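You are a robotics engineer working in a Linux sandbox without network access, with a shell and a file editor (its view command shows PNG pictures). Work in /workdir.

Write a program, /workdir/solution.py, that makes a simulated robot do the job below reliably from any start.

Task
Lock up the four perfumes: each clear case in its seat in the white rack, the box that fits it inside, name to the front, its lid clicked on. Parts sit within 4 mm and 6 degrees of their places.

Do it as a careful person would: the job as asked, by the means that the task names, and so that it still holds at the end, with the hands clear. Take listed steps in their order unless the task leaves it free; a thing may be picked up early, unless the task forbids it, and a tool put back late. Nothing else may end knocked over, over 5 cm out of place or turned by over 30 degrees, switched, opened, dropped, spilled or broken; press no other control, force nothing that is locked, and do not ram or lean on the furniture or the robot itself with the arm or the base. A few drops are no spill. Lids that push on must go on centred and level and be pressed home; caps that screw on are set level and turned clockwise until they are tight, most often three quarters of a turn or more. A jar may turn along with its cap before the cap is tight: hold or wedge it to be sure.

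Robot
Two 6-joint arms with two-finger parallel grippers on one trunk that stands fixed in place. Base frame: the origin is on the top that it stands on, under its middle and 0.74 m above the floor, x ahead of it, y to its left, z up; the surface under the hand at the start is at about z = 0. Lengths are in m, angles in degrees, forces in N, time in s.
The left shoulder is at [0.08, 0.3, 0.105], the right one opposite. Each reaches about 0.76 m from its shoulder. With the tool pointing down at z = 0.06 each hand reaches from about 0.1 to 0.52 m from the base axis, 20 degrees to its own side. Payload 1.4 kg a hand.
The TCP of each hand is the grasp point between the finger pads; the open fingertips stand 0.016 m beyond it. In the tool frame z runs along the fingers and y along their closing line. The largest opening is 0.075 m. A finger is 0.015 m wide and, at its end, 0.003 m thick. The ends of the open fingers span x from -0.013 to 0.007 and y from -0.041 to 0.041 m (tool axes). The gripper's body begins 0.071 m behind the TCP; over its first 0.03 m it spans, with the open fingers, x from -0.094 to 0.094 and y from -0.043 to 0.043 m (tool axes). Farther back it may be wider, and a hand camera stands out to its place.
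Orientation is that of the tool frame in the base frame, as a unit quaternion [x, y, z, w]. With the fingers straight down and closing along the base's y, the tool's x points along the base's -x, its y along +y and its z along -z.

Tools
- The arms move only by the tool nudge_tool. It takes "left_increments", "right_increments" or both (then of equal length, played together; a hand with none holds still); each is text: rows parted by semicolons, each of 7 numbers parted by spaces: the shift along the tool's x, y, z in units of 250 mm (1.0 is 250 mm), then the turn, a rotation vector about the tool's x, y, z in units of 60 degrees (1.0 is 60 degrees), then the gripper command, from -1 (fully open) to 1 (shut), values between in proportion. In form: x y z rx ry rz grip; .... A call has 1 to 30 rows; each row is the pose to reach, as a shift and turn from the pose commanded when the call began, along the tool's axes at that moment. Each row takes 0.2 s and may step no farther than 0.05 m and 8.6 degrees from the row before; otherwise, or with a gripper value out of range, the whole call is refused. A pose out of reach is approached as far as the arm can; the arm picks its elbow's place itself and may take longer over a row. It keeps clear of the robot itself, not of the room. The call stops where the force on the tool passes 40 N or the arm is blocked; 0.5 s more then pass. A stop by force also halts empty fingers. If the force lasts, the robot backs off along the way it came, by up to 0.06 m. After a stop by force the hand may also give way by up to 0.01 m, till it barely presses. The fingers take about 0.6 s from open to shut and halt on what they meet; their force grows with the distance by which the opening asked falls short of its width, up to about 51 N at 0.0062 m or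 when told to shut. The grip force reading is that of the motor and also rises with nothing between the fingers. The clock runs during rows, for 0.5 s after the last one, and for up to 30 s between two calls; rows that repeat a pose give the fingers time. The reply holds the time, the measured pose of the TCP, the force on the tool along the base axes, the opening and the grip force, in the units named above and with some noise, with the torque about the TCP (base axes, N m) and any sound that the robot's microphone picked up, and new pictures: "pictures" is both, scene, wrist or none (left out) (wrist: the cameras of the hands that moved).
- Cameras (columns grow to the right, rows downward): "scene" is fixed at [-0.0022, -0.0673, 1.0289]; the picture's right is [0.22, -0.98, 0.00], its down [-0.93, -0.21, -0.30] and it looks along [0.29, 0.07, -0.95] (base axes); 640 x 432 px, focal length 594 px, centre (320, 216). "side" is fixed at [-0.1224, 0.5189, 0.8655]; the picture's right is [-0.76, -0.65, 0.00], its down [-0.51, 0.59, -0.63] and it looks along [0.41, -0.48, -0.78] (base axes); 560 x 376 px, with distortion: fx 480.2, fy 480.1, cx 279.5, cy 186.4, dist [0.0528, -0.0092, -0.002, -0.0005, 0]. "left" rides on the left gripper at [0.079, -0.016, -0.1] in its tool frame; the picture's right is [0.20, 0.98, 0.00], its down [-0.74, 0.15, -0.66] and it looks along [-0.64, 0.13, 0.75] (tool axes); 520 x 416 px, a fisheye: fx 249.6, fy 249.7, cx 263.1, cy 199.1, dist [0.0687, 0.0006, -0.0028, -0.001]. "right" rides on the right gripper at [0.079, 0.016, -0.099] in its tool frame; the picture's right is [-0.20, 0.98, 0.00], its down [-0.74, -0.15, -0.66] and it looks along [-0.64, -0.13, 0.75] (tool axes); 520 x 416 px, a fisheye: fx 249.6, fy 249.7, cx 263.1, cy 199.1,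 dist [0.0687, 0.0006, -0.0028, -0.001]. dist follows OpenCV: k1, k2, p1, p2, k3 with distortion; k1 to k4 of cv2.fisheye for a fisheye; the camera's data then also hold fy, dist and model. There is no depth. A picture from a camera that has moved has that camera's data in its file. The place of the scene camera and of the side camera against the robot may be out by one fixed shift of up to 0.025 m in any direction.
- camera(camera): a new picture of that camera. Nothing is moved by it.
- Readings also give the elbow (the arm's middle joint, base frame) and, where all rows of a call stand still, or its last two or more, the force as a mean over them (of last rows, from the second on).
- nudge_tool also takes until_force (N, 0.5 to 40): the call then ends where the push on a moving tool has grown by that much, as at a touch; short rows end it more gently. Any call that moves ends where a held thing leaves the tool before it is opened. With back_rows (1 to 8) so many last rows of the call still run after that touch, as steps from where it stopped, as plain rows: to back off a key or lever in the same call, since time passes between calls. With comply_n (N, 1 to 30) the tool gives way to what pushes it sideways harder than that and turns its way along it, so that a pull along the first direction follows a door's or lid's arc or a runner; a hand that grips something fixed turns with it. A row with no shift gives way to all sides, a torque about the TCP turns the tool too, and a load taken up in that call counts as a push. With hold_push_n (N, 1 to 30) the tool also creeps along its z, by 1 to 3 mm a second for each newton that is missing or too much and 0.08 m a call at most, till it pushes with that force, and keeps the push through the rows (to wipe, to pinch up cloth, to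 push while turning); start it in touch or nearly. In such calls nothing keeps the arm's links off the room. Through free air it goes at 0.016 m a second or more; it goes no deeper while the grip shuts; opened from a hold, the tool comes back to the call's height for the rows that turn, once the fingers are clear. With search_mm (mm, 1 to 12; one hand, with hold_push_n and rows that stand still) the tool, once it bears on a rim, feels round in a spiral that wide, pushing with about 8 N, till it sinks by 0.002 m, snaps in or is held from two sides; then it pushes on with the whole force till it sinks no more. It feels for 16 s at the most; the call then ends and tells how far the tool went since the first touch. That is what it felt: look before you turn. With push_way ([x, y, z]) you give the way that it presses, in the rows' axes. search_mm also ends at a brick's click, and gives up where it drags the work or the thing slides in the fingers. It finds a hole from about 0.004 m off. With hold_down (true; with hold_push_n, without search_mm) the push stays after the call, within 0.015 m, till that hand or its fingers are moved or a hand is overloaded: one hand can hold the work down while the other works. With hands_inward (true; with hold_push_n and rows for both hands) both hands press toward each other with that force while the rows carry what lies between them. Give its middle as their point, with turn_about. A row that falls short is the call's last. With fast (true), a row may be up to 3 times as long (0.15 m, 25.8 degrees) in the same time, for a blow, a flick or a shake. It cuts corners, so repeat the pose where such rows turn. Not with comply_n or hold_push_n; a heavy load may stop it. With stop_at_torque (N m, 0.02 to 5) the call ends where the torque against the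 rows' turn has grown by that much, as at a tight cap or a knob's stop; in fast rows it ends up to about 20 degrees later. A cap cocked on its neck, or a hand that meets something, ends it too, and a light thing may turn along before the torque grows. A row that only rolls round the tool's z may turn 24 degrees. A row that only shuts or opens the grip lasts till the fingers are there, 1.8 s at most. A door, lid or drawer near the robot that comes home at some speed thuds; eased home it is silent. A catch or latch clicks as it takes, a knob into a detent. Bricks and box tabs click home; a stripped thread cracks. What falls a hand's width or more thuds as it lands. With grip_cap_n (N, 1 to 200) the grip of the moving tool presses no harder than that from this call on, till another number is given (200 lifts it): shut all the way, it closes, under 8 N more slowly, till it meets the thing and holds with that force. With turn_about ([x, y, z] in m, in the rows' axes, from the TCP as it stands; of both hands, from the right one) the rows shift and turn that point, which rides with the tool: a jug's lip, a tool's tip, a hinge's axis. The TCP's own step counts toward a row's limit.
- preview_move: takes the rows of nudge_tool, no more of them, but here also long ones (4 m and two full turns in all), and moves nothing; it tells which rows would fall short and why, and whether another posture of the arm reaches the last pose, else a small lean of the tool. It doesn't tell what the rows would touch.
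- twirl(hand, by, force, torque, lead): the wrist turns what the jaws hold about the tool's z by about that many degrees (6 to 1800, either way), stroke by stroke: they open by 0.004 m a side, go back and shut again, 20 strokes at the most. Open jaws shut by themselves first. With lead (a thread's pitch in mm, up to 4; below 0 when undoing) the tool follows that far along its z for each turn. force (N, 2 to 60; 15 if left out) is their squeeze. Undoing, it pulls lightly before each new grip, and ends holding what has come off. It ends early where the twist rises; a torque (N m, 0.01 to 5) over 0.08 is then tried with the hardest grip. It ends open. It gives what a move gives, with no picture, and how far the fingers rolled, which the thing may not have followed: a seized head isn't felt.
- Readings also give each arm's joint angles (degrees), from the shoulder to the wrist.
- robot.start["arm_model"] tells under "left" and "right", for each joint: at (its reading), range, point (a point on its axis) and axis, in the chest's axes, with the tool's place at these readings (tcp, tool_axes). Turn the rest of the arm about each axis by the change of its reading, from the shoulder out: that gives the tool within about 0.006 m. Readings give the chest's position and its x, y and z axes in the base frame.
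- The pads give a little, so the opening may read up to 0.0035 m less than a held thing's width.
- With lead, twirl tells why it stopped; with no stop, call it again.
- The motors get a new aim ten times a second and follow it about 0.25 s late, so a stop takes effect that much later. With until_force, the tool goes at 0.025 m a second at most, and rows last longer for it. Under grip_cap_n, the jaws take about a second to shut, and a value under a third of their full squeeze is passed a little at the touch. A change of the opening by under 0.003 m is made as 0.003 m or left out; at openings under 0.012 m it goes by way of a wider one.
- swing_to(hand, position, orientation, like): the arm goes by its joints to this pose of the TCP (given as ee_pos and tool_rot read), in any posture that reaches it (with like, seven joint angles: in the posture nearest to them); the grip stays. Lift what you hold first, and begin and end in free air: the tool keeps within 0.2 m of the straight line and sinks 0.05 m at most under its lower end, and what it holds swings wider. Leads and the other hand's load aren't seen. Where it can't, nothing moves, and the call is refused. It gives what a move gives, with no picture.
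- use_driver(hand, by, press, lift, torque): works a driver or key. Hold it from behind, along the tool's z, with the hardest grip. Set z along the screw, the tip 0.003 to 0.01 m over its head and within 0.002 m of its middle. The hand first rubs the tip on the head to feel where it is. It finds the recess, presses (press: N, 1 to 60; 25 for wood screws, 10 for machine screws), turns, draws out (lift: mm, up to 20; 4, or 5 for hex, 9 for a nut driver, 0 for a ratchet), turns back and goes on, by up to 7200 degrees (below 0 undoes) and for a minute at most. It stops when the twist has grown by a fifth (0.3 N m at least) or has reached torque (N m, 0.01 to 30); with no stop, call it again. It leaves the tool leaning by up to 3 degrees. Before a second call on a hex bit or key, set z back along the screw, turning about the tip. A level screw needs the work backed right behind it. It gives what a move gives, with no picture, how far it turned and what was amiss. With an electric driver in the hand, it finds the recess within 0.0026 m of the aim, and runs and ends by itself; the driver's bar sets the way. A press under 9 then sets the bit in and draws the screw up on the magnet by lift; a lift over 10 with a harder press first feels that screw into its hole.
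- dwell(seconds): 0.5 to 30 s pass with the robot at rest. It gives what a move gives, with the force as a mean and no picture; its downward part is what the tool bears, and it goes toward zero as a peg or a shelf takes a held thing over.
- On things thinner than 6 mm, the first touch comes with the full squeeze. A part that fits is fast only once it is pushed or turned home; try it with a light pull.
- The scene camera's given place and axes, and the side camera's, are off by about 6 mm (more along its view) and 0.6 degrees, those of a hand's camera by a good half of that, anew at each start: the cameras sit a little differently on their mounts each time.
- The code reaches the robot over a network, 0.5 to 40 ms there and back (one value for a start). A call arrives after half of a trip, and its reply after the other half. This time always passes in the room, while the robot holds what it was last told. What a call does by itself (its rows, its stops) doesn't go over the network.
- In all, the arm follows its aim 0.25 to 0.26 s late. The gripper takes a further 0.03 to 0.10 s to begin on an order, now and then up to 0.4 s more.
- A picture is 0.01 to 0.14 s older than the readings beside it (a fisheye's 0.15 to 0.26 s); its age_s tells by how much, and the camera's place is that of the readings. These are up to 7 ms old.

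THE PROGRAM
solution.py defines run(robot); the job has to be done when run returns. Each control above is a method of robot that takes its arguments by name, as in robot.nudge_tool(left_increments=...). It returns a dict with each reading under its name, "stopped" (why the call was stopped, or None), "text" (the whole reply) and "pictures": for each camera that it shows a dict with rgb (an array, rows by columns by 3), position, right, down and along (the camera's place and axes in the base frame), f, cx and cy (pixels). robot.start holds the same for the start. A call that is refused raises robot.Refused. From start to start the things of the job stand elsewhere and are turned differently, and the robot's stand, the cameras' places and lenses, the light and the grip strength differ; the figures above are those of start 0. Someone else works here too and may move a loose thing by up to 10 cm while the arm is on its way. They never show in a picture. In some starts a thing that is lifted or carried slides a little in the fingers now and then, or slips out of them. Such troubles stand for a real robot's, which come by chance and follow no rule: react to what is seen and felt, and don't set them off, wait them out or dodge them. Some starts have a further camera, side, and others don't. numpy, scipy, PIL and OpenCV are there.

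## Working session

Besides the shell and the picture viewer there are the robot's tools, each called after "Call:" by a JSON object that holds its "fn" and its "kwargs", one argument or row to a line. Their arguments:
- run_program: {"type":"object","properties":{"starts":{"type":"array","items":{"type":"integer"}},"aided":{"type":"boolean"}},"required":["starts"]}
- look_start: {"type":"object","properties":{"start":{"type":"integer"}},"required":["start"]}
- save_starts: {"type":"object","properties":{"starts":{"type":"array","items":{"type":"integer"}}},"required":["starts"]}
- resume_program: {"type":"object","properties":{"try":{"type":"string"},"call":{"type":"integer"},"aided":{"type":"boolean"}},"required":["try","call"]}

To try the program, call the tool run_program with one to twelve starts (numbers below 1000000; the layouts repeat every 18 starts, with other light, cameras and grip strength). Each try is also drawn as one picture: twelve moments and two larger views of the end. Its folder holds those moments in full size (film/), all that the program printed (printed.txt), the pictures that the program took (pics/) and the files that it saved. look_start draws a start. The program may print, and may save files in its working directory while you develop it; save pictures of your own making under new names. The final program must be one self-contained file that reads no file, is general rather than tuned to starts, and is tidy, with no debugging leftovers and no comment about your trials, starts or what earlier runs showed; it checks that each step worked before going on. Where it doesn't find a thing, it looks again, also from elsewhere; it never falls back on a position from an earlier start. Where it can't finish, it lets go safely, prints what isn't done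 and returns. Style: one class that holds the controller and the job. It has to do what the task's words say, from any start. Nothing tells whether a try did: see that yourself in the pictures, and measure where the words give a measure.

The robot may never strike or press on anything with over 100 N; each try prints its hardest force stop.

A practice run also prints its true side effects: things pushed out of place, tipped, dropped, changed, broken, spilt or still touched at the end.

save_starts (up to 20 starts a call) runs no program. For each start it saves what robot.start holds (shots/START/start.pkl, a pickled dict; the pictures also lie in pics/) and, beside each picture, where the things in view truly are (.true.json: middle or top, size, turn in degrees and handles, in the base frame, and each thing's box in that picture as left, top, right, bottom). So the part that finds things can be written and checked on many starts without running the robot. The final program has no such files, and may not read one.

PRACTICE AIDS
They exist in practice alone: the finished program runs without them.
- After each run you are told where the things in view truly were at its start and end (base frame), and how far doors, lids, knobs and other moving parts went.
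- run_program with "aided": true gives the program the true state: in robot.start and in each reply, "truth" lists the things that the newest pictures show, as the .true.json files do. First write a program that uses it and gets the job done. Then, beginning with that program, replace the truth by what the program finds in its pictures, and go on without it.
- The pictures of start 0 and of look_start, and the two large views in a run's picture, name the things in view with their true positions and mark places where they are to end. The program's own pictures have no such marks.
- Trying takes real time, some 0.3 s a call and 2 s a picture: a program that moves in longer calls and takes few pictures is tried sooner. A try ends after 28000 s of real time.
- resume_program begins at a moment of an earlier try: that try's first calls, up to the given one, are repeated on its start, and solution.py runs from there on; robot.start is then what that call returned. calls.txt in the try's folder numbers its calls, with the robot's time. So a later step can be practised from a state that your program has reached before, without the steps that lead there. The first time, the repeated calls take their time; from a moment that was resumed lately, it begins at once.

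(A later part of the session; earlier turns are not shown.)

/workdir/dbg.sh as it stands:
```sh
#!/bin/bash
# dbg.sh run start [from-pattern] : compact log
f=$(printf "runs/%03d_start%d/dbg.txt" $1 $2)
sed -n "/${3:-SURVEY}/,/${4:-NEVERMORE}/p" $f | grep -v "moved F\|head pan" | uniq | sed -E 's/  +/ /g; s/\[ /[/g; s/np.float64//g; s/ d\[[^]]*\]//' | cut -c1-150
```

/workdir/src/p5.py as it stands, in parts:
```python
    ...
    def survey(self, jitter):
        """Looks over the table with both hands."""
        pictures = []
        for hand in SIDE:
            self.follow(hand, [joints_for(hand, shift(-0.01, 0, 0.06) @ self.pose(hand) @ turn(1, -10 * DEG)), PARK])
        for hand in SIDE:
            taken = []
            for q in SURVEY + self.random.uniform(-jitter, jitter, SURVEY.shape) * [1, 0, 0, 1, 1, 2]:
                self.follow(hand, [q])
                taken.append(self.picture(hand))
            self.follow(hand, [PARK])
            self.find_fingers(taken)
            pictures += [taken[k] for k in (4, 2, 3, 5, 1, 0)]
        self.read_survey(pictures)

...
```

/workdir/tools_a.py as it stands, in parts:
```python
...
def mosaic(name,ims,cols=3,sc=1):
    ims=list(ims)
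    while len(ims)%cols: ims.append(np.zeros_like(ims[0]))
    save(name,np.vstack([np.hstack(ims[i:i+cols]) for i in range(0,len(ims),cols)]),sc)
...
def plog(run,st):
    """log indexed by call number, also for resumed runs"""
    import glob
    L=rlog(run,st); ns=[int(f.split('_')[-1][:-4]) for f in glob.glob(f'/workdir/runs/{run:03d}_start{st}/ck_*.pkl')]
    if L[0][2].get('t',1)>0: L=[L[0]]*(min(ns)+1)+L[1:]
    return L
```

Call:
{"fn": "run_program", "kwargs": {
  "starts": [1011,1012,1013,1014,1015,1016,1017,1018,1019,1020,1021,1022],
  "aided": true
}}

```text
start 1011: the program ran to its end; ended at 1593 s after 613 calls; force stops 0; side effects: none; picture: runs/026_start1011/film.png
truly, at the start (base frame, m): perfume rack middle [0.41, 0.005, 0.011], turned -81.0 degrees; tall security case middle [0.22, 0.275, 0.054], turned -69.0 degrees; perfume box middle [0.534, -0.23, 0.059], turned -81.0 degrees; slim security case middle [0.476, 0.251, 0.046], turned -59.0 degrees; perfume box middle [0.375, -0.31, 0.051], turned -69.0 degrees; broad security case middle [0.456, 0.343, 0.038], turned -55.0 degrees; perfume box middle [0.342, -0.229, 0.043], turned -66.0 degrees; squat security case middle [0.361, 0.253, 0.03], turned -83.0 degrees; perfume box middle [0.477, -0.232, 0.035], turned -83.0 degrees; tall case lid middle [0.285, -0.107, 0.015], turned -91.0 degrees; slim case lid middle [0.281, -0.001, 0.015], turned -124.0 degrees; broad case lid middle [0.145, -0.019, 0.015], turned -56.0 degrees; squat case lid middle [0.206, 0.165, 0.015], turned -76.0 degrees; buff tester bottle middle [0.43, 0.49, 0.037], turned -99.0 degrees; bottle pump middle [0.33, 0.503, 0.052], turned -90.0 degrees; pump holder middle [0.33, 0.535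, 0.028], turned -90.0 degrees
truly, at the end (base frame, m): perfume rack middle [0.41, 0.005, 0.011], turned -81.0 degrees; tall security case middle [0.387, 0.147, 0.062], turned -82.0 degrees; perfume box middle [0.386, 0.148, 0.071], turned -82.0 degrees; slim security case middle [0.468, 0.193, 0.022], turned -73.0 degrees; perfume box middle [0.375, -0.31, 0.051], turned -69.0 degrees; broad security case middle [0.414, -0.017, 0.046], turned -81.0 degrees; perfume box middle [0.413, -0.017, 0.055], turned -81.0 degrees; squat security case middle [0.429, -0.117, 0.038], turned -81.0 degrees; perfume box middle [0.427, -0.116, 0.047], turned -81.0 degrees; tall case lid middle [0.387, 0.147, 0.124], turned -83.0 degrees; slim case lid middle [0.277, -0.002, 0.015], turned -124.0 degrees; broad case lid middle [0.414, -0.017, 0.092], turned 99.0 degrees; squat case lid middle [0.429, -0.117, 0.076], turned -81.0 degrees; bottle pump middle [0.33, 0.503, 0.052], turned -90.0 degrees; bottle pump middle [0.33, 0.567, 0.052], turned -90.0 degrees; pump holder middle [0.33, 0.535, 0.028], turned -90.0 degrees
T 41 squat case it slipped out of the fingers (on purpose)
T 89 broad case it slipped out of the fingers (on purpose)
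T 103 broad case it is not where it should be
T 125 slim case it slipped out of the fingers (on purpose)
T 138 slim case it is not where it should be
T 159 tall case it slipped out of the fingers (on purpose)
T 249 tall lid it slipped out of the fingers (on purpose)
T 278 tall lid it is not where it should be
T 400 broad lid it slipped out of the fingers (on purpose)
T 426 broad lid it is not where it should be
T 455 slim case it is not where it should be
T 469 slim case it is not where it should be
T 509 broad lid it is not where it should be
T 552 slim case it is out of reach
Not done: the slim case is not in its place.
Not done: the slim box is not in its place.
Not done: the slim lid is not in its place.
calls 613 pics 155 sim 1593 real 1429 cpu 140

start 1012: the program ran to its end; ended at 1124 s after 475 calls; force stops 0; side effects: none; picture: runs/026_start1012/film.png
truly, at the start (base frame, m): perfume rack middle [0.393, -0.001, 0.011], turned -92.0 degrees; tall security case middle [0.268, 0.252, 0.054], turned 96.0 degrees; perfume box middle [0.485, -0.225, 0.059], turned -79.0 degrees; slim security case middle [0.441, 0.237, 0.046], turned -93.0 degrees; perfume box middle [0.273, -0.347, 0.051], turned 4.0 degrees; broad security case middle [0.427, 0.368, 0.038], turned -88.0 degrees; perfume box middle [0.315, -0.263, 0.043], turned -68.0 degrees; squat security case middle [0.363, 0.255, 0.03], turned -106.0 degrees; perfume box middle [0.525, -0.346, 0.035], turned -66.0 degrees; tall case lid middle [0.279, -0.033, 0.015], turned -87.0 degrees; slim case lid middle [0.286, 0.056, 0.015], turned -100.0 degrees; broad case lid middle [0.175, -0.006, 0.015], turned -60.0 degrees; squat case lid middle [0.25, 0.159, 0.015],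 turned -73.0 degrees; buff tester bottle middle [0.43, 0.49, 0.037], turned -99.0 degrees; bottle pump middle [0.33, 0.503, 0.052], turned -90.0 degrees; pump holder middle [0.33, 0.535, 0.028], turned -90.0 degrees
truly, at the end (base frame, m): perfume rack middle [0.393, -0.001, 0.011], turned -92.0 degrees; tall security case middle [0.396, 0.142, 0.062], turned 89.0 degrees; perfume box middle [0.394, 0.143, 0.071], turned -91.0 degrees; slim security case middle [0.394, 0.065, 0.054], turned -92.0 degrees; perfume box middle [0.395, 0.063, 0.063], turned -92.0 degrees; broad security case middle [0.392, -0.024, 0.046], turned 88.0 degrees; perfume box middle [0.391, -0.025, 0.055], turned -92.0 degrees; squat security case middle [0.388, -0.126, 0.038], turned 88.0 degrees; perfume box middle [0.387, -0.127, 0.047], turned -92.0 degrees; tall case lid middle [0.396, 0.142, 0.124], turned -92.0 degrees; slim case lid middle [0.394, 0.065, 0.108], turned -92.0 degrees; broad case lid middle [0.392, -0.024, 0.092], turned -92.0 degrees; squat case lid middle [0.388, -0.126, 0.076], turned -91.0 degrees; bottle pump middle [0.33, 0.503, 0.052], turned -90.0 degrees; bottle pump middle [0.33, 0.567, 0.052], turned -90.0 degrees; pump holder middle [0.33, 0.535, 0.028], turned -90.0 degrees
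T 127 tall box it slipped out of the fingers (on purpose)
T 141 tall box it is not where it should be
T 166 slim box it slipped out of the fingers (on purpose)
T 248 squat box it slipped out of the fingers (on purpose)
T 300 slim lid it slipped out of the fingers (on purpose)
calls 475 pics 120 sim 1124 real 1108 cpu 81

start 1013: the program ran to its end; ended at 1188 s after 482 calls; force stops 0; side effects: none; picture: runs/026_start1013/film.png
truly, at the start (base frame, m): perfume rack middle [0.375, 0.032, 0.011], turned -87.0 degrees; tall security case middle [0.265, 0.336, 0.054], turned -90.0 degrees; perfume box middle [0.424, -0.184, 0.059], turned -93.0 degrees; slim security case middle [0.5, 0.324, 0.046], turned -101.0 degrees; perfume box middle [0.245, -0.203, 0.051], turned -94.0 degrees; broad security case middle [0.308, 0.438, 0.038], turned -99.0 degrees; perfume box middle [0.337, -0.225, 0.043], turned -44.0 degrees; squat security case middle [0.363, 0.278, 0.03], turned -98.0 degrees; perfume box middle [0.577, -0.221, 0.035], turned 21.0 degrees; tall case lid middle [0.268, 0.008, 0.015], turned -89.0 degrees; slim case lid middle [0.228, 0.081, 0.015], turned 12.0 degrees; broad case lid middle [0.23, -0.078, 0.015], turned -115.0 degrees; squat case lid middle [0.201, 0.206, 0.015], turned -89.0 degrees; buff tester bottle middle [0.43, 0.54, 0.037], turned -99.0 degrees; bottle pump middle [0.33, 0.553, 0.052], turned -90.0 degrees; perfume rack leaflet middle [0.61, 0.061, 0.133], turned -93.0 degrees
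truly, at the end (base frame, m): perfume rack middle [0.375, 0.032, 0.011], turned -87.0 degrees; tall security case middle [0.368, 0.175, 0.062], turned -87.0 degrees; perfume box middle [0.366, 0.174, 0.071], turned -87.0 degrees; slim security case middle [0.372, 0.097, 0.054], turned -88.0 degrees; perfume box middle [0.371, 0.096, 0.063], turned -88.0 degrees; broad security case middle [0.375, 0.009, 0.046], turned 93.0 degrees; perfume box middle [0.373, 0.008, 0.055], turned -87.0 degrees; squat security case middle [0.38, -0.092, 0.038], turned 93.0 degrees; perfume box middle [0.381, -0.093, 0.047], turned -87.0 degrees; tall case lid middle [0.368, 0.175, 0.124], turned -87.0 degrees; slim case lid middle [0.372, 0.097, 0.108], turned -88.0 degrees; broad case lid middle [0.375, 0.009, 0.092], turned -88.0 degrees; squat case lid middle [0.38, -0.092, 0.076], turned -87.0 degrees; bottle pump middle [0.33, 0.553, 0.052], turned -90.0 degrees; pump holder middle [0.33, 0.585, 0.028], turned -90.0 degrees; bottle pump middle [0.33, 0.617, 0.052], turned -90.0 degrees
T 246 tall lid it slipped out of the fingers (on purpose)
T 352 slim lid it slipped out of the fingers (on purpose)
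T 431 squat lid it slipped out of the fingers (on purpose)
calls 482 pics 116 sim 1188 real 1211 cpu 101

start 1014: the program ran to its end; ended at 1113 s after 478 calls; force stops 0; side effects: none; picture: runs/026_start1014/film.png
truly, at the start (base frame, m): perfume rack middle [0.394, 0.021, 0.011], turned -89.0 degrees; tall security case middle [0.255, 0.348, 0.054], turned 57.0 degrees; perfume box middle [0.492, -0.213, 0.059], turned -32.0 degrees; slim security case middle [0.419, 0.252, 0.046], turned -92.0 degrees; perfume box middle [0.374, -0.333, 0.051], turned 15.0 degrees; broad security case middle [0.52, 0.377, 0.038], turned -117.0 degrees; perfume box middle [0.253, -0.26, 0.043], turned -52.0 degrees; squat security case middle [0.329, 0.261, 0.03], turned -156.0 degrees; perfume box middle [0.56, -0.341, 0.035], turned -73.0 degrees; tall case lid middle [0.256, -0.07, 0.015], turned -85.0 degrees; slim case lid middle [0.285, 0.02, 0.015], turned -121.0 degrees; broad case lid middle [0.269, -0.162, 0.015], turned 6.0 degrees; squat case lid middle [0.276, 0.152, 0.015], turned -135.0 degrees; buff tester bottle middle [0.43, 0.49, 0.037], turned -99.0 degrees; bottle pump middle [0.33, 0.503, 0.052], turned -90.0 degrees; pump holder middle [0.33, 0.535, 0.028], turned -90.0 degrees
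truly, at the end (base frame, m): perfume rack middle [0.394, 0.021, 0.011], turned -89.0 degrees; tall security case middle [0.39, 0.164, 0.062], turned 91.0 degrees; perfume box middle [0.389, 0.166, 0.071], turned -89.0 degrees; slim security case middle [0.392, 0.086, 0.054], turned -89.0 degrees; perfume box middle [0.391, 0.086, 0.063], turned -88.0 degrees; broad security case middle [0.394, -0.003, 0.046], turned 91.0 degrees; perfume box middle [0.395, -0.003, 0.055], turned -88.0 degrees; squat security case middle [0.396, -0.104, 0.038], turned 92.0 degrees; perfume box middle [0.397, -0.105, 0.047], turned -89.0 degrees; tall case lid middle [0.39, 0.164, 0.124], turned -90.0 degrees; slim case lid middle [0.392, 0.086, 0.108], turned -90.0 degrees; broad case lid middle [0.394, -0.003, 0.092], turned 91.0 degrees; squat case lid middle [0.396, -0.104, 0.076], turned -88.0 degrees; bottle pump middle [0.33, 0.503, 0.052], turned -90.0 degrees; bottle pump middle [0.33, 0.567, 0.052], turned -90.0 degrees; pump holder middle [0.33, 0.535, 0.028], turned -90.0 degrees
T 41 squat case it slipped out of the fingers (on purpose)
T 166 tall case it slipped out of the fingers (on purpose)
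calls 478 pics 126 sim 1112 real 1108 cpu 73

start 1015: the program ran to its end; ended at 1421 s after 590 calls; force stops 0; side effects: none; picture: runs/026_start1015/film.png
truly, at the start (base frame, m): perfume rack middle [0.406, -0.047, 0.011], turned -95.0 degrees; tall security case middle [0.297, 0.306, 0.054], turned 53.0 degrees; perfume box middle [0.451, -0.294, 0.059], turned -86.0 degrees; slim security case middle [0.44, 0.203, 0.046], turned -103.0 degrees; perfume box middle [0.381, -0.396, 0.051], turned -101.0 degrees; broad security case middle [0.382, 0.357, 0.038], turned -120.0 degrees; perfume box middle [0.345, -0.305, 0.043], turned -67.0 degrees; squat security case middle [0.363, 0.211, 0.03], turned -93.0 degrees; perfume box middle [0.543, -0.344, 0.035], turned -146.0 degrees; tall case lid middle [0.29, -0.144, 0.015], turned 152.0 degrees; slim case lid middle [0.297, -0.028, 0.015], turned -105.0 degrees; broad case lid middle [0.173, -0.104, 0.015], turned -101.0 degrees; squat case lid middle [0.27, 0.123, 0.015], turned -93.0 degrees; buff tester bottle middle [0.43, 0.44, 0.037], turned -99.0 degrees; bottle pump middle [0.33, 0.453, 0.052], turned -90.0 degrees; pump holder middle [0.33, 0.485, 0.028], turned -90.0 degrees
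truly, at the end (base frame, m): perfume rack middle [0.406, -0.047, 0.011], turned -95.0 degrees; tall security case middle [0.419, 0.096, 0.062], turned 86.0 degrees; perfume box middle [0.418, 0.097, 0.071], turned -94.0 degrees; slim security case middle [0.412, 0.019, 0.054], turned -96.0 degrees; perfume box middle [0.413, 0.019, 0.063], turned -95.0 degrees; broad security case middle [0.404, -0.071, 0.046], turned 85.0 degrees; perfume box middle [0.403, -0.072, 0.055], turned -94.0 degrees; squat security case middle [0.394, -0.17, 0.038], turned -95.0 degrees; perfume box middle [0.393, -0.171, 0.047], turned -95.0 degrees; tall case lid middle [0.419, 0.096, 0.124], turned -94.0 degrees; slim case lid middle [0.412, 0.019, 0.108], turned -96.0 degrees; broad case lid middle [0.404, -0.071, 0.092], turned -95.0 degrees; squat case lid middle [0.394, -0.17, 0.076], turned -95.0 degrees; bottle pump middle [0.33, 0.453, 0.052], turned -90.0 degrees; bottle pump middle [0.33, 0.517, 0.052], turned -90.0 degrees; pump holder middle [0.33, 0.485, 0.028], turned -90.0 degrees
T 154 tall box it slipped out of the fingers (on purpose)
T 184 tall box the tall lid has been moved
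T 223 slim box it slipped out of the fingers (on purpose)
T 242 slim box it slipped out of the fingers
T 273 broad box it slipped out of the fingers (on purpose)
T 332 squat box it slipped out of the fingers (on purpose)
T 488 slim box it slipped out of the fingers
calls 590 pics 145 sim 1421 real 1352 cpu 96

start 1016: the program ran to its end; ended at 1430 s after 585 calls; force stops 1, the hardest at 40 N; side effects: none; picture: runs/026_start1016/film.png
truly, at the start (base frame, m): perfume rack middle [0.423, -0.042, 0.011], turned -90.0 degrees; tall security case middle [0.287, 0.316, 0.054], turned -164.0 degrees; perfume box middle [0.421, -0.293, 0.059], turned 81.0 degrees; slim security case middle [0.516, 0.209, 0.046], turned -80.0 degrees; perfume box middle [0.263, -0.35, 0.051], turned -100.0 degrees; broad security case middle [0.366, 0.309, 0.038], turned -80.0 degrees; perfume box middle [0.324, -0.298, 0.043], turned 88.0 degrees; squat security case middle [0.341, 0.185, 0.03], turned -95.0 degrees; perfume box middle [0.559, -0.351, 0.035], turned -79.0 degrees; tall case lid middle [0.261, -0.097, 0.015], turned -61.0 degrees; slim case lid middle [0.329, 0.067, 0.015], turned -110.0 degrees; broad case lid middle [0.301, -0.191, 0.015], turned -54.0 degrees; squat case lid middle [0.157, 0.011, 0.015], turned -86.0 degrees; buff tester bottle middle [0.43, 0.44, 0.037], turned -99.0 degrees; bottle pump middle [0.33, 0.453, 0.052], turned -90.0 degrees; pump holder middle [0.33, 0.485, 0.028], turned -90.0 degrees
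truly, at the end (base frame, m): perfume rack middle [0.423, -0.042, 0.011], turned -90.0 degrees; tall security case middle [0.425, 0.1, 0.062], turned 90.0 degrees; perfume box middle [0.424, 0.101, 0.071], turned -90.0 degrees; slim security case middle [0.423, 0.024, 0.054], turned -90.0 degrees; perfume box middle [0.422, 0.024, 0.063], turned -90.0 degrees; broad security case middle [0.423, -0.066, 0.046], turned 91.0 degrees; perfume box middle [0.422, -0.067, 0.055], turned -89.0 degrees; squat security case middle [0.423, -0.166, 0.038], turned -90.0 degrees; perfume box middle [0.422, -0.167, 0.047], turned -90.0 degrees; tall case lid middle [0.425, 0.1, 0.124], turned -91.0 degrees; slim case lid middle [0.423, 0.024, 0.108], turned 90.0 degrees; broad case lid middle [0.423, -0.066, 0.092], turned -88.0 degrees; squat case lid middle [0.423, -0.166, 0.076], turned -90.0 degrees; bottle pump middle [0.33, 0.453, 0.052], turned -90.0 degrees; bottle pump middle [0.33, 0.517, 0.052], turned -90.0 degrees; pump holder middle [0.33, 0.485, 0.028], turned -90.0 degrees
T 36 squat case it slipped out of the fingers
T 304 tall lid it slipped out of the fingers (on purpose)
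T 359 slim lid it slipped out of the fingers (on purpose)
T 451 broad lid stopped in row 2 (left hand): the force on the too
T 465 broad lid it slipped out of the fingers (on purpose)
T 485 broad lid it slipped out of the fingers
calls 585 pics 137 sim 1430 real 1376 cpu 96

start 1017: the program ran to its end; ended at 1341 s after 536 calls; force stops 0; side effects: none; picture: runs/026_start1017/film.png
truly, at the start (base frame, m): perfume rack middle [0.343, 0.094, 0.011], turned -90.0 degrees; tall security case middle [0.225, 0.465, 0.054], turned -81.0 degrees; perfume box middle [0.377, -0.131, 0.059], turned -148.0 degrees; slim security case middle [0.49, 0.366, 0.046], turned -78.0 degrees; perfume box middle [0.164, -0.191, 0.051], turned 137.0 degrees; broad security case middle [0.393, 0.417, 0.038], turned -74.0 degrees; perfume box middle [0.29, -0.181, 0.043], turned -104.0 degrees; squat security case middle [0.312, 0.349, 0.03], turned -95.0 degrees; perfume box middle [0.264, -0.27, 0.035], turned -148.0 degrees; tall case lid middle [0.234, 0.006, 0.015], turned 56.0 degrees; slim case lid middle [0.232, 0.171, 0.015], turned 128.0 degrees; broad case lid middle [0.101, 0.077, 0.015], turned -89.0 degrees; squat case lid middle [0.148, 0.189, 0.015], turned -94.0 degrees; perfume rack leaflet middle [0.538, 0.093, 0.133], turned -92.0 degrees; buff tester bottle middle [0.38, 0.59, 0.037], turned -99.0 degrees; bottle pump middle [0.28, 0.603, 0.052], turned -90.0 degrees
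truly, at the end (base frame, m): perfume rack middle [0.343, 0.094, 0.011], turned -90.0 degrees; tall security case middle [0.344, 0.236, 0.062], turned -91.0 degrees; perfume box middle [0.342, 0.237, 0.071], turned -91.0 degrees; slim security case middle [0.342, 0.159, 0.054], turned -90.0 degrees; perfume box middle [0.342, 0.161, 0.063], turned -90.0 degrees; broad security case middle [0.343, 0.069, 0.046], turned 90.0 degrees; perfume box middle [0.341, 0.068, 0.055], turned -91.0 degrees; squat security case middle [0.343, -0.032, 0.038], turned 90.0 degrees; perfume box middle [0.343, -0.033, 0.047], turned -90.0 degrees; tall case lid middle [0.344, 0.236, 0.124], turned 89.0 degrees; slim case lid middle [0.342, 0.159, 0.108], turned 90.0 degrees; broad case lid middle [0.343, 0.069, 0.092], turned 90.0 degrees; squat case lid middle [0.343, -0.032, 0.076], turned -90.0 degrees; bottle pump middle [0.28, 0.603, 0.052], turned -90.0 degrees; buff tester bottle middle [0.38, 0.59, 0.037], turned -99.0 degrees; perfume rack leaflet middle [0.538, 0.093, 0.133], turned -92.0 degrees
T 79 slim case it slipped out of the fingers
T 126 tall case it slipped out of the fingers (on purpose)
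T 299 tall lid it slipped out of the fingers
T 354 tall lid it is not where it should be
calls 536 pics 128 sim 1341 real 1355 cpu 125

start 1018: the program ran to its end; ended at 1690 s after 666 calls; force stops 0; side effects: none; picture: runs/026_start1018/film.png
truly, at the start (base frame, m): perfume rack middle [0.371, 0.032, 0.011], turned -94.0 degrees; tall security case middle [0.161, 0.403, 0.054], turned -89.0 degrees; perfume box middle [0.4, -0.195, 0.059], turned -99.0 degrees; slim security case middle [0.385, 0.271, 0.046], turned -77.0 degrees; perfume box middle [0.189, -0.229, 0.051], turned -11.0 degrees; broad security case middle [0.301, 0.312, 0.038], turned -89.0 degrees; perfume box middle [0.315, -0.217, 0.043], turned -72.0 degrees; squat security case middle [0.2, 0.317, 0.03], turned -80.0 degrees; perfume box middle [0.491, -0.299, 0.035], turned 128.0 degrees; tall case lid middle [0.241, -0.071, 0.015], turned -74.0 degrees; slim case lid middle [0.229, 0.196, 0.015], turned -128.0 degrees; broad case lid middle [0.124, -0.048, 0.015], turned -73.0 degrees; squat case lid middle [0.123, 0.095, 0.015], turned 138.0 degrees; perfume rack leaflet middle [0.571, 0.12, 0.133], turned -87.0 degrees; buff tester bottle middle [0.38, 0.54, 0.037], turned -99.0 degrees; bottle pump middle [0.28, 0.553, 0.052], turned -90.0 degrees
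truly, at the end (base frame, m): perfume rack middle [0.371, 0.032, 0.011], turned -94.0 degrees; tall security case middle [0.379, 0.174, 0.062], turned -94.0 degrees; perfume box middle [0.378, 0.175, 0.071], turned -94.0 degrees; slim security case middle [0.375, 0.097, 0.054], turned -94.0 degrees; perfume box middle [0.374, 0.096, 0.063], turned -94.0 degrees; broad security case middle [0.369, 0.008, 0.046], turned 87.0 degrees; perfume box middle [0.369, 0.007, 0.055], turned -94.0 degrees; squat security case middle [0.364, -0.093, 0.038], turned 87.0 degrees; perfume box middle [0.363, -0.094, 0.047], turned -93.0 degrees; tall case lid middle [0.379, 0.174, 0.124], turned 85.0 degrees; slim case lid middle [0.375, 0.097, 0.108], turned -93.0 degrees; broad case lid middle [0.369, 0.008, 0.092], turned -93.0 degrees; squat case lid middle [0.364, -0.093, 0.076], turned 87.0 degrees; bottle pump middle [0.28, 0.553, 0.052], turned -90.0 degrees; buff tester bottle middle [0.38, 0.54, 0.037], turned -99.0 degrees; pump holder middle [0.28, 0.585, 0.028], turned -90.0 degrees
T 127 tall box it slipped out of the fingers (on purpose)
T 218 slim box it slipped out of the fingers (on purpose)
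T 263 slim box the broad lid has been moved
T 334 broad box it slipped out of the fingers (on purpose)
T 347 broad box the tall lid has been moved
T 463 slim lid it slipped out of the fingers (on purpose)
T 488 slim lid it is not where it should be
T 508 broad lid it slipped out of the fingers (on purpose)
T 561 squat lid it slipped out of the fingers (on purpose)
T 606 slim lid it is not where it should be
calls 666 pics 169 sim 1690 real 1552 cpu 118

start 1019: the program ran to its end; ended at 1944 s after 729 calls; force stops 0; side effects: none; picture: runs/026_start1019/film.png
truly, at the start (base frame, m): perfume rack middle [0.372, 0.007, 0.011], turned -90.0 degrees; tall security case middle [0.293, 0.35, 0.054], turned -72.0 degrees; perfume box middle [0.421, -0.219, 0.059], turned -14.0 degrees; slim security case middle [0.442, 0.242, 0.046], turned -76.0 degrees; perfume box middle [0.34, -0.373, 0.051], turned -56.0 degrees; broad security case middle [0.473, 0.345, 0.038], turned -148.0 degrees; perfume box middle [0.319, -0.227, 0.043], turned -82.0 degrees; squat security case middle [0.344, 0.253, 0.03], turned -94.0 degrees; perfume box middle [0.473, -0.379, 0.035], turned -91.0 degrees; tall case lid middle [0.222, -0.039, 0.015], turned -102.0 degrees; slim case lid middle [0.266, 0.064, 0.015], turned -114.0 degrees; broad case lid middle [0.216, -0.147, 0.015], turned -71.0 degrees; squat case lid middle [0.255, 0.173, 0.015], turned 107.0 degrees; buff tester bottle middle [0.43, 0.49, 0.037], turned -99.0 degrees; bottle pump middle [0.33, 0.503, 0.052], turned -90.0 degrees; pump holder middle [0.33, 0.535, 0.028], turned -90.0 degrees
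truly, at the end (base frame, m): perfume rack middle [0.372, 0.007, 0.011], turned -90.0 degrees; tall security case middle [0.373, 0.15, 0.062], turned -90.0 degrees; perfume box middle [0.371, 0.151, 0.071], turned -90.0 degrees; slim security case middle [0.372, 0.072, 0.054], turned -90.0 degrees; perfume box middle [0.371, 0.073, 0.063], turned -89.0 degrees; broad security case middle [0.372, -0.017, 0.046], turned 91.0 degrees; perfume box middle [0.372, -0.018, 0.055], turned -89.0 degrees; squat security case middle [0.371, -0.117, 0.038], turned 89.0 degrees; perfume box middle [0.37, -0.118, 0.047], turned -91.0 degrees; tall case lid middle [0.294, 0.099, 0.015], turned -69.0 degrees; slim case lid middle [0.372, 0.072, 0.108], turned 91.0 degrees; broad case lid middle [0.372, -0.017, 0.092], turned -88.0 degrees; squat case lid middle [0.371, -0.117, 0.076], turned 89.0 degrees; bottle pump middle [0.33, 0.503, 0.052], turned -90.0 degrees; bottle pump middle [0.33, 0.567, 0.052], turned -90.0 degrees; pump holder middle [0.33, 0.535, 0.028], turned -90.0 degrees
T 228 squat box it slipped out of the fingers (on purpose)
T 324 tall lid it slipped out of the fingers (on purpose)
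T 396 tall lid the tall lid is not to be found
T 437 slim lid the tall lid is not to be found
T 490 slim lid it slipped out of the fingers (on purpose)
T 563 broad lid it slipped out of the fingers (on purpose)
T 636 squat lid it slipped out of the fingers (on purpose)
Not done: the tall lid is not in its place.
calls 729 pics 182 sim 1944 real 1768 cpu 192

start 1020: the program ran to its end; ended at 1388 s after 577 calls; force stops 0; side effects: none; picture: runs/026_start1020/film.png
truly, at the start (base frame, m): perfume rack middle [0.326, -0.051, 0.011], turned -84.0 degrees; tall security case middle [0.246, 0.331, 0.054], turned -110.0 degrees; perfume box middle [0.388, -0.27, 0.059], turned -101.0 degrees; slim security case middle [0.383, 0.195, 0.046], turned 150.0 degrees; perfume box middle [0.162, -0.39, 0.051], turned -76.0 degrees; broad security case middle [0.425, 0.344, 0.038], turned -106.0 degrees; perfume box middle [0.312, -0.316, 0.043], turned -84.0 degrees; squat security case middle [0.197, 0.217, 0.03], turned -76.0 degrees; perfume box middle [0.381, -0.383, 0.035], turned 109.0 degrees; tall case lid middle [0.19, -0.107, 0.015], turned -59.0 degrees; slim case lid middle [0.206, -0.012, 0.015], turned -103.0 degrees; broad case lid middle [0.193, -0.266, 0.015], turned -166.0 degrees; squat case lid middle [0.193, 0.105, 0.015], turned -85.0 degrees; buff tester bottle middle [0.38, 0.44, 0.037], turned -99.0 degrees; bottle pump middle [0.28, 0.453, 0.052], turned -90.0 degrees; swab pot middle [0.445, 0.48, 0.039], turned 90.0 degrees
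truly, at the end (base frame, m): perfume rack middle [0.326, -0.051, 0.011], turned -84.0 degrees; tall security case middle [0.311, 0.092, 0.062], turned -85.0 degrees; perfume box middle [0.311, 0.093, 0.071], turned -85.0 degrees; slim security case middle [0.318, 0.014, 0.054], turned 96.0 degrees; perfume box middle [0.317, 0.014, 0.063], turned -84.0 degrees; broad security case middle [0.328, -0.075, 0.046], turned -84.0 degrees; perfume box middle [0.327, -0.077, 0.055], turned -84.0 degrees; squat security case middle [0.337, -0.175, 0.038], turned 96.0 degrees; perfume box middle [0.336, -0.177, 0.047], turned -84.0 degrees; tall case lid middle [0.311, 0.092, 0.124], turned 95.0 degrees; slim case lid middle [0.318, 0.014, 0.108], turned -84.0 degrees; broad case lid middle [0.328, -0.075, 0.092], turned 95.0 degrees; squat case lid middle [0.337, -0.175, 0.076], turned -84.0 degrees; bottle pump middle [0.28, 0.453, 0.052], turned -90.0 degrees; bottle pump middle [0.28, 0.517, 0.052], turned -90.0 degrees; pump holder middle [0.28, 0.485, 0.028], turned -90.0 degrees
T 41 squat case it slipped out of the fingers (on purpose)
T 109 broad case it slipped out of the fingers (on purpose)
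T 125 broad case the slim lid has been moved
T 195 slim case it slipped out of the fingers (on purpose)
T 243 tall case it slipped out of the fingers (on purpose)
T 433 tall lid it slipped out of the fingers (on purpose)
T 468 tall lid no place to look from
calls 577 pics 139 sim 1388 real 1373 cpu 98

start 1021: the program ran to its end; ended at 1594 s after 661 calls; force stops 0; side effects: none; picture: runs/026_start1021/film.png
truly, at the start (base frame, m): perfume rack middle [0.378, -0.048, 0.011], turned -92.0 degrees; tall security case middle [0.346, 0.288, 0.054], turned -102.0 degrees; perfume box middle [0.44, -0.286, 0.059], turned -121.0 degrees; slim security case middle [0.478, 0.215, 0.046], turned -129.0 degrees; perfume box middle [0.228, -0.359, 0.051], turned -107.0 degrees; broad security case middle [0.458, 0.333, 0.038], turned -73.0 degrees; perfume box middle [0.366, -0.319, 0.043], turned -80.0 degrees; squat security case middle [0.359, 0.191, 0.03], turned -95.0 degrees; perfume box middle [0.536, -0.34, 0.035], turned -97.0 degrees; tall case lid middle [0.285, -0.075, 0.015], turned -84.0 degrees; slim case lid middle [0.274, 0.058, 0.015], turned -95.0 degrees; broad case lid middle [0.265, -0.209, 0.015], turned -98.0 degrees; squat case lid middle [0.194, 0.066, 0.015], turned 90.0 degrees; buff tester bottle middle [0.43, 0.44, 0.037], turned -99.0 degrees; bottle pump middle [0.33, 0.453, 0.052], turned -90.0 degrees; pump holder middle [0.33, 0.485, 0.028], turned -90.0 degrees
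truly, at the end (base frame, m): perfume rack middle [0.378, -0.048, 0.011], turned -92.0 degrees; tall security case middle [0.384, 0.095, 0.062], turned -93.0 degrees; perfume box middle [0.382, 0.093, 0.071], turned -92.0 degrees; slim security case middle [0.381, 0.017, 0.054], turned -93.0 degrees; perfume box middle [0.379, 0.016, 0.063], turned -93.0 degrees; broad security case middle [0.378, -0.072, 0.046], turned 88.0 degrees; perfume box middle [0.377, -0.073, 0.055], turned -92.0 degrees; squat security case middle [0.372, -0.173, 0.038], turned 88.0 degrees; perfume box middle [0.372, -0.174, 0.047], turned -92.0 degrees; tall case lid middle [0.384, 0.095, 0.124], turned -94.0 degrees; slim case lid middle [0.381, 0.017, 0.108], turned -93.0 degrees; broad case lid middle [0.378, -0.072, 0.092], turned -92.0 degrees; squat case lid middle [0.372, -0.173, 0.076], turned -92.0 degrees; bottle pump middle [0.33, 0.453, 0.052], turned -90.0 degrees; bottle pump middle [0.33, 0.517, 0.052], turned -90.0 degrees; pump holder middle [0.33, 0.485, 0.028], turned -90.0 degrees
T 75 broad case it slipped out of the fingers
T 92 broad case the tall case has been moved
T 114 broad case the squat box has been moved
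T 195 tall box it slipped out of the fingers (on purpose)
T 276 squat box it slipped out of the fingers (on purpose)
T 425 squat lid it slipped out of the fingers (on purpose)
T 484 broad case it slipped out of the fingers
calls 661 pics 158 sim 1594 real 1519 cpu 101

start 1022: the program ran to its end; ended at 1412 s after 561 calls; force stops 0; side effects: none; picture: runs/026_start1022/film.png
truly, at the start (base frame, m): perfume rack middle [0.379, -0.002, 0.011], turned -81.0 degrees; tall security case middle [0.212, 0.29, 0.054], turned -49.0 degrees; perfume box middle [0.379, -0.243, 0.059], turned -100.0 degrees; slim security case middle [0.387, 0.253, 0.046], turned -117.0 degrees; perfume box middle [0.255, -0.328, 0.051], turned 131.0 degrees; broad security case middle [0.358, 0.354, 0.038], turned -30.0 degrees; perfume box middle [0.261, -0.239, 0.043], turned -88.0 degrees; squat security case middle [0.307, 0.247, 0.03], turned -102.0 degrees; perfume box middle [0.463, -0.307, 0.035], turned -126.0 degrees; tall case lid middle [0.213, -0.093, 0.015], turned -95.0 degrees; slim case lid middle [0.262, 0.026, 0.015], turned -71.0 degrees; broad case lid middle [0.127, -0.07, 0.015], turned -71.0 degrees; squat case lid middle [0.185, 0.179, 0.015], turned -65.0 degrees; buff tester bottle middle [0.38, 0.49, 0.037], turned -99.0 degrees; bottle pump middle [0.28, 0.503, 0.052], turned -90.0 degrees; swab pot middle [0.445, 0.53, 0.039], turned 90.0 degrees
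truly, at the end (base frame, m): perfume rack middle [0.379, -0.002, 0.011], turned -81.0 degrees; tall security case middle [0.357, 0.139, 0.062], turned -82.0 degrees; perfume box middle [0.356, 0.141, 0.071], turned -82.0 degrees; slim security case middle [0.369, 0.062, 0.054], turned 98.0 degrees; perfume box middle [0.369, 0.061, 0.063], turned -82.0 degrees; broad security case middle [0.382, -0.026, 0.046], turned -81.0 degrees; perfume box middle [0.381, -0.027, 0.055], turned -82.0 degrees; squat security case middle [0.398, -0.124, 0.038], turned 98.0 degrees; perfume box middle [0.398, -0.125, 0.047], turned -82.0 degrees; tall case lid middle [0.357, 0.139, 0.124], turned 99.0 degrees; slim case lid middle [0.369, 0.062, 0.108], turned -82.0 degrees; broad case lid middle [0.382, -0.026, 0.092], turned -81.0 degrees; squat case lid middle [0.398, -0.124, 0.076], turned -82.0 degrees; bottle pump middle [0.28, 0.503, 0.052], turned -90.0 degrees; bottle pump middle [0.28, 0.567, 0.052], turned -90.0 degrees; pump holder middle [0.28, 0.535, 0.028], turned -90.0 degrees
T 231 tall lid it slipped out of the fingers (on purpose)
T 246 tall lid the slim lid has been moved
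T 336 slim lid it slipped out of the fingers (on purpose)
T 438 squat lid it slipped out of the fingers (on purpose)
calls 561 pics 143 sim 1412 real 1451 cpu 148
```

```bash
cd /workdir; ./dbg.sh 26 1011 | grep "slim case\|\*slc" | grep -v "settle\|view" | head -60
```

```text
[113 283s] PLAN slim case left w43 t20 half1 at [485. 251.4 0. ] up1.0 
[117 299s] pic 35 l rack:94/177 *slc:84/163
[121 306s] pic 36 l rack:92/226 *slc:87/106
[122 309s] DROP slim case foot [435.6 157.1 64.9] u0.55
[125 313s] TROUBLE slim case Trouble('it slipped out of the fingers (on purpose)')
[125 313s] SEARCH slim case [436.3 157.5 65.4]
[135 340s] pic 39 l *slc:80/143
[135 340s] pic 39 r *slc:78/144
[135 340s] pic 39 l *slc:78/142
[135 340s] FOUND slim case [489.4 162. 19.8] up-0.0 done False TRUE [0.48, 0.162, 0.022] 90
[135 340s] PLAN slim case left w56 t120 half0 at [443.7 167.6 20. ] up-0.0 stand [170.4 -125. ] up0
[138 352s] pic 40 l rack:100/80 *slc:47/119!
[138 352s] TROUBLE slim case Trouble('it is not where it should be')
[138 352s] SEARCH slim case [443.7 167.6 20. ]
[148 379s] pic 43 l *slc:66/120
[148 379s] pic 43 r *slc:75/148
[148 379s] pic 43 l *slc:84/145
[148 379s] FOUND slim case [489.1 162.2 19.9] up-0.0 done False TRUE [0.48, 0.162, 0.022] 90
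[435 1079s] NO PLAN slim case
[435 1079s] DRAG slim case left [489.1 172.5 53. ] z [0. -0.7 -0.7] way [-47. -17.1 0. ]
[439 1094s] pic 114 l rack:72/137 *slc:75/162
[441 1103s] SEARCH slim case [443.5 168. 21.3]
[451 1134s] pic 117 l rack:55/134! *slc:66/153
[451 1134s] pic 117 r *slc:87/149
[451 1134s] pic 117 l *slc:65/97
[451 1134s] FOUND slim case [485.9 162.3 21.1] up-0.0 done False TRUE [0.477, 0.161, 0.022] 90
[451 1134s] NO PLAN slim case
[451 1134s] DRAG slim case left [485.6 165.7 56.4] z [0. -0.2 -1. ] way [-38.3 32.1 0. ]
[455 1150s] pic 118 l rack:84/83 *slc:56/125!
[455 1150s] TROUBLE slim case Trouble('it is not where it should be')
[455 1150s] SEARCH slim case [439.9 164.8 21.2]
[465 1176s] pic 121 l *slc:78/117
[465 1176s] pic 121 l *slc:59/147!
[465 1176s] pic 121 r *slc:87/140
[465 1176s] FOUND slim case [487.4 164.4 19.4] up0.0 done False TRUE [0.477, 0.161, 0.022] 90
[465 1176s] NO PLAN slim case
[465 1176s] DRAG slim case left [487.8 167.6 54.8] z [-0. -0.2 -1. ] way [-32.1 -38.3 0. ]
[469 1195s] pic 122 l rack:86/68 *slc:56/125!
[469 1195s] TROUBLE slim case Trouble('it is not where it should be')
[469 1195s] SEARCH slim case [441.4 166.3 19.4]
[479 1222s] pic 125 l *slc:78/115
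[479 1222s] pic 125 r *slc:85/133
[479 1222s] pic 125 l *slc:65/147
[479 1222s] FOUND slim case [486.7 162.5 20.5] up-0.0 done False TRUE [0.477, 0.161, 0.022] 90
[552 1426s] NO PLAN slim case
[552 1426s] TROUBLE slim case Trouble('it is out of reach')
[552 1426s] NO PLAN slim case
[552 1426s] DRAG slim case left [486.6 164.8 56.6] z [-0. -0.2 -1. ] way [-32.1 38.3 0. ]
[556 1444s] pic 143 l rack:84/70 *slc:69/125
[558 1453s] SEARCH slim case [439.8 165. 21.3]
[569 1479s] pic 146 l *slc:83/130
[569 1479s] pic 146 r *slc:72/133
[569 1479s] pic 146 l *slc:62/150!
[569 1479s] FOUND slim case [476.7 192.7 20.3] up-0.0 done False TRUE [0.468, 0.193, 0.022] 90
```

```bash
cd /workdir; ./dbg.sh 26 1019 "DROP tall lid" "not to be found" | head -40;  ./dbg.sh 26 1016 "PLAN broad lid" "slipped" | head -30
```

```text
[321 769s] DROP tall lid foot [328.5 112.1 151.1] u0.76
[322 770s] NOTE ['heard: thud']
[324 773s] TROUBLE tall lid Trouble('it slipped out of the fingers (on purpose)')
[324 773s] SEARCH tall lid [328.8 111.9 151.7]
[328 780s] view 78 left [237.5 274.4 238.1]
[331 789s] view 79 right [179.2 -87.9 203.3]
[333 796s] view 80 right [386.4 -10.7 324.2]
[336 808s] view 81 left [70.7 190. 260.1]
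[338 814s] view 82 left [376.3 178.4 298.2]
[341 827s] view 83 right [398.4 -222.9 181.4]
[344 842s] view 84 left [94.3 188. 213.4]
[348 852s] view 85 right [325.2 -3.3 279.7]
[352 866s] view 86 left [313.4 375.3 195.6]
[353 866s] pic 86 l *tal:78/64
[353 866s] pic 86 r *tal:63/68!
[353 866s] pic 86 r slc:39/51! *tal:81/75
[353 866s] pic 86 l *tal:74/63!
[353 866s] pic 86 l *tal:85/63
[353 866s] pic 86 r
[353 866s] pic 86 l rack:72/90 *tal:92/38
[353 866s] pic 86 r *tal:86/65
[353 866s] pic 86 l *tal:86/69
[353 866s] FOUND tall lid [293.1 108.3 26.4] up-0.9 done False TRUE [0.295, 0.113, 0.03] 150
[353 866s] NO PLAN tall lid
[353 866s] DRAG tall lid left [293.1 108.1 57.2] z [0. 0. -1.] way [8.7 -49.2 0. ]
[354 881s] grip 0.0 f15.0 centre 0.6
[356 885s] pic 87 l rack:79/78 tac:84/70 *tal:86/46
[358 894s] SEARCH tall lid [296.4 115.6 39.2]
[361 899s] view 88 left [211.1 226.2 252.3]
[364 908s] view 89 right [227.2 -101. 243.7]
[366 913s] view 90 right [57.1 134.4 210.7]
[368 920s] view 91 right [314.5 85.1 291. ]
[372 934s] view 92 left [284.8 350.1 216.5]
[375 945s] view 93 right [103.9 3.5 194.9]
[377 955s] view 94 right [450.9 -208.9 220.5]
[379 958s] view 95 right [341.4 -57.1 190.3]
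[383 972s] view 96 left [302.8 208.4 255.4]
[388 994s] view 97 right [289.1 -57.2 242.1]
[392 1005s] view 98 left [168.1 71.1 243.6]
[395 1013s] view 99 left [354.2 374. 282.4]
[450 1088s] PLAN broad lid right w49 t20 half0 at [293. -191. 0.] up1.0 
[451 1089s] TROUBLE broad lid Trouble('stopped in row 2 (left hand): the force on the tool passed its limit at 40 N (the readings are from after the s
[451 1089s] PLAN broad lid right w49 t20 half0 at [293. -191. 0.] up1.0 
[456 1102s] pic 110 r rack:98/73 brc:93/16 *brl:100/112
[458 1106s] grip 48.6 f35.1 centre -0.4
[460 1108s] pic 111 r rack:88/88 *brl:100/58
[462 1115s] DROP broad lid foot [346.2 -123.1 124.9] u0.68
[465 1119s] TROUBLE broad lid Trouble('it slipped out of the fingers (on purpose)')
[476 1149s] PLAN broad lid right w49 t-125 half0 at [340.1 -156.4 35.8] up-0.9 stand [322.9 -324.2] up0
[480 1167s] pic 115 r rack:95/42 *brl:79/63
[482 1172s] grip 53.6 f33.4 centre -0.4
[484 1174s] pic 116 r rack:71/95 *brl:26/38!
[485 1177s] TROUBLE broad lid Trouble('it slipped out of the fingers')
[526 1275s] PLAN broad lid left w49 t-135 half0 at [339.5 -161.7 36.7] up-0.9 stand [284.5 153.8] up0
[531 1292s] pic 126 l rack:97/44 brc:83/43 *brl:98/91
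[533 1297s] grip 48.6 f34.5 centre 0.3
[535 1298s] pic 127 l rack:92/52 brc:68/29! *brl:97/41
[535 1298s] REPLAN broad lid left w49 t-136 half0 at [340. -159. 59.8] up-0.9 stand [237.3 162.5] up0
[538 1313s] pic 128 l rack:98/142 *brl:100/40
[541 1319s] PLAN broad lid left w49 t45 half0 at [237.3 162.5 37.5] up0.0 stand [210. -40.] up1
[545 1335s] pic 129 l rack:95/224 brc:50/18! *brl:81/96
[547 1340s] grip 48.6 f35.1 centre 0.4
[549 1341s] pic 130 l rack:95/207 brc:42/14! *brl:62/37
[549 1341s] REPLAN broad lid left w49 t45 half0 at [234.4 159.2 66.4] up-0.0 stand [260. -120.] up1
[552 1352s] pic 131 l rack:89/116 brc:50/16! *brl:95/40
[555 1358s] PLAN broad lid right w49 t25 half0 at [260. -120. 0.] up1.0 
[559 1368s] pic 132 r rack:87/152 brc:83/12! *brl:100/112
[561 1373s] grip 48.6 f34.6 centre -0.4
[563 1375s] pic 133 r rack:84/114 brc:70/20! *brl:98/55
[567 1388s] pic 134 r brc:69/39! rack:80/15! *brl:92/56 EST[-0.9 -3.9 39.1] TRUE[-2. -4. 39.] y1 t6/0
```

```bash
cd /workdir; export OMP_NUM_THREADS=1 OPENBLAS_NUM_THREADS=1; cat > t57.py <<'E'
from ts import *
run,st=int(sys.argv[1]),int(sys.argv[2]); L=plog(run,st); ims=[]; k=0; want=list(map(int,sys.argv[3:]))
for n,kw,r in L:
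    if n=='camera':
        k+=1
        if k in want:
            im=r['pictures'][kw['camera']]['rgb'].copy(); cv2.putText(im,str(k),(5,20),0,.7,(255,255,0),2); ims.append(im)
mosaic('m0',ims,4 if len(ims)>4 else 2)
E
python3 t57.py 26 1019 78 79 80 87 88 89 90 91 92 95 97 98;  grep -B14 "PLAN broad lid right w49 t20" runs/026_start1016/dbg.txt | head -18 | cut -c1-200; python3 - <<'E'
from ts import *
L=plog(26,1016)
for i in range(446,453):
    n,k,r=L[i]
    if n=='nudge_tool': print(i,list(k),len(list(k.values())[0].split(';')),r['left_ee_pos'],r['left_force'],r['left_joint angles'],r['left_grip_width'],r['stopped'])
E
```

```text
[428 1041s]  settle [1.9 1.4] -> [ 2.   2.7 -0.  -1.   0.1] n 8 h 24.2
[429 1045s]  moved F [-3.8  1.6  2. ] rel [ 3.4  5.7  6.4  0.3 -1.5  0.3]
[431 1049s]  push [ 0  0 -8] rel [ 3.5  5.8  6.6  0.4 -1.6  0.3] clicked False
[432 1049s]  pic 105 r rack:88/135 slc:48/54! *sll:87/66 d[ 0.1  0.  -2.4 -0.5  1.8  0.1] EST[3.7 5.8 4.3] TRUE[3. 3. 6.] y1 t0/0
[433 1051s]  moved F [ 7.  -6.8  4. ] rel [ 0.8  3.1 29.2  2.2 -1.4  0.4]
[434 1051s]  pic 106 l *sll:96/61 d[-0.7  0.2  2.9  0.2  0.3  0.1] EST[ 1.3  0.5 30.9] TRUE[ 0.  0. 31.] y1 t3/0
[435 1051s]  pic 107 r rack:87/136 slc:49/67! *sll:92/66 d[ 0.2 -0.4 -0.9  0.1 -0.1 -0.1] EST[ 1.5 -0.1 30.2] TRUE[ 0.  0. 31.] y1 t3/0
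[441 1069s]  settle [-1.7 -1.9] -> [-0.3 -0.5 -0.7 -0.4  0.6] n 5 h 23.3
[442 1069s]  pic 108 l *sll:95/62 d[ 0.2  0.   0.6  0.1 -0.7 -0. ] EST[-1.  -1.2 31.3] TRUE[-2. -1. 31.] y1 t3/0
[443 1069s]  pic 109 r rack:86/136 slc:57/66! *sll:83/66 d[ 0.3 -0.5 -0.8 -0.   0.2 -0.1] EST[-0.6 -1.7 30.6] TRUE[-2. -1. 31.] y1 t3/0
[444 1072s]  settle [ 0.3 -0.5] -> [ 0.4  0.3 -0.4 -0.7 -0.2] n 1 h 24.3
[445 1076s]  moved F [-2.6  1.3 -0.7] rel [ 1.2  1.3  1.  -1.  -0.6 -0.2]
[448 1084s]  NOTE ['heard: snap']
[448 1084s]  push [ 0  0 -8] rel [ 1.   1.8 -0.6 -1.  -0.5 -0.2] clicked True
[450 1088s] PLAN broad lid right w49 t20 half0 at [ 293. -191.    0.] up1.0 
[451 1089s] TROUBLE broad lid Trouble('stopped in row 2 (left hand): the force on the tool passed its limit at 40 N (the readings are from after the stop); the commanded pose is no
[451 1089s] PLAN broad lid right w49 t20 half0 at [ 293. -191.    0.] up1.0 
446 ['right_increments'] 21 [0.4253, 0.0065, 0.1353] [-1.9, 0.3, 0.4] [38.3, 40.7, 0.0, 46.2, 78.4, 77.0, -51.2] 0.0486 None
447 ['left_increments'] 10 [0.4246, 0.0061, 0.1319] [-1.9, 1.7, 9.1] [38.3, 40.9, 0.0, 46.6, 78.3, 76.8, -51.2] 0.0486 None
448 ['left_increments'] 3 [0.4258, 0.0068, 0.1341] [-1.8, -0.2, 1.7] [38.3, 40.8, 0.0, 46.4, 78.2, 77.1, -51.2] 0.0486 None
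449 ['left_increments'] 3 [0.425, 0.0074, 0.1322] [6.7, -4.8, 4.5] [38.3, 40.8, 0.0, 46.7, 78.3, 77.1, -51.2] 0.0616 None
450 ['left_increments'] 9 [0.5043, -0.0352, 0.2117] [-7.5, 4.8, -8.2] [36.8, 48.7, 0.0, 20.9, 72.3, 77.3, -52.3] 0.0616 None
451 ['left_increments'] 28 [0.4998, -0.0305, 0.1707] [-7.6, 6.1, -6.8] [36.8, 49.9, 0.0, 26.1, 72.4, 77.7, -52.3] 0.0616 stopped in row 2 (left hand): the force on the tool passed its limit at 40 N (the readings are from after the stop); the commanded pose is now the measured one
452 ['left_increments'] 26 [0.2153, 0.3013, 0.2552] [-0.9, -0.2, -0.1] [-1.3, -40.0, 0.0, 103.1, 78.8, 89.0, -0.9] 0.0616 None
```

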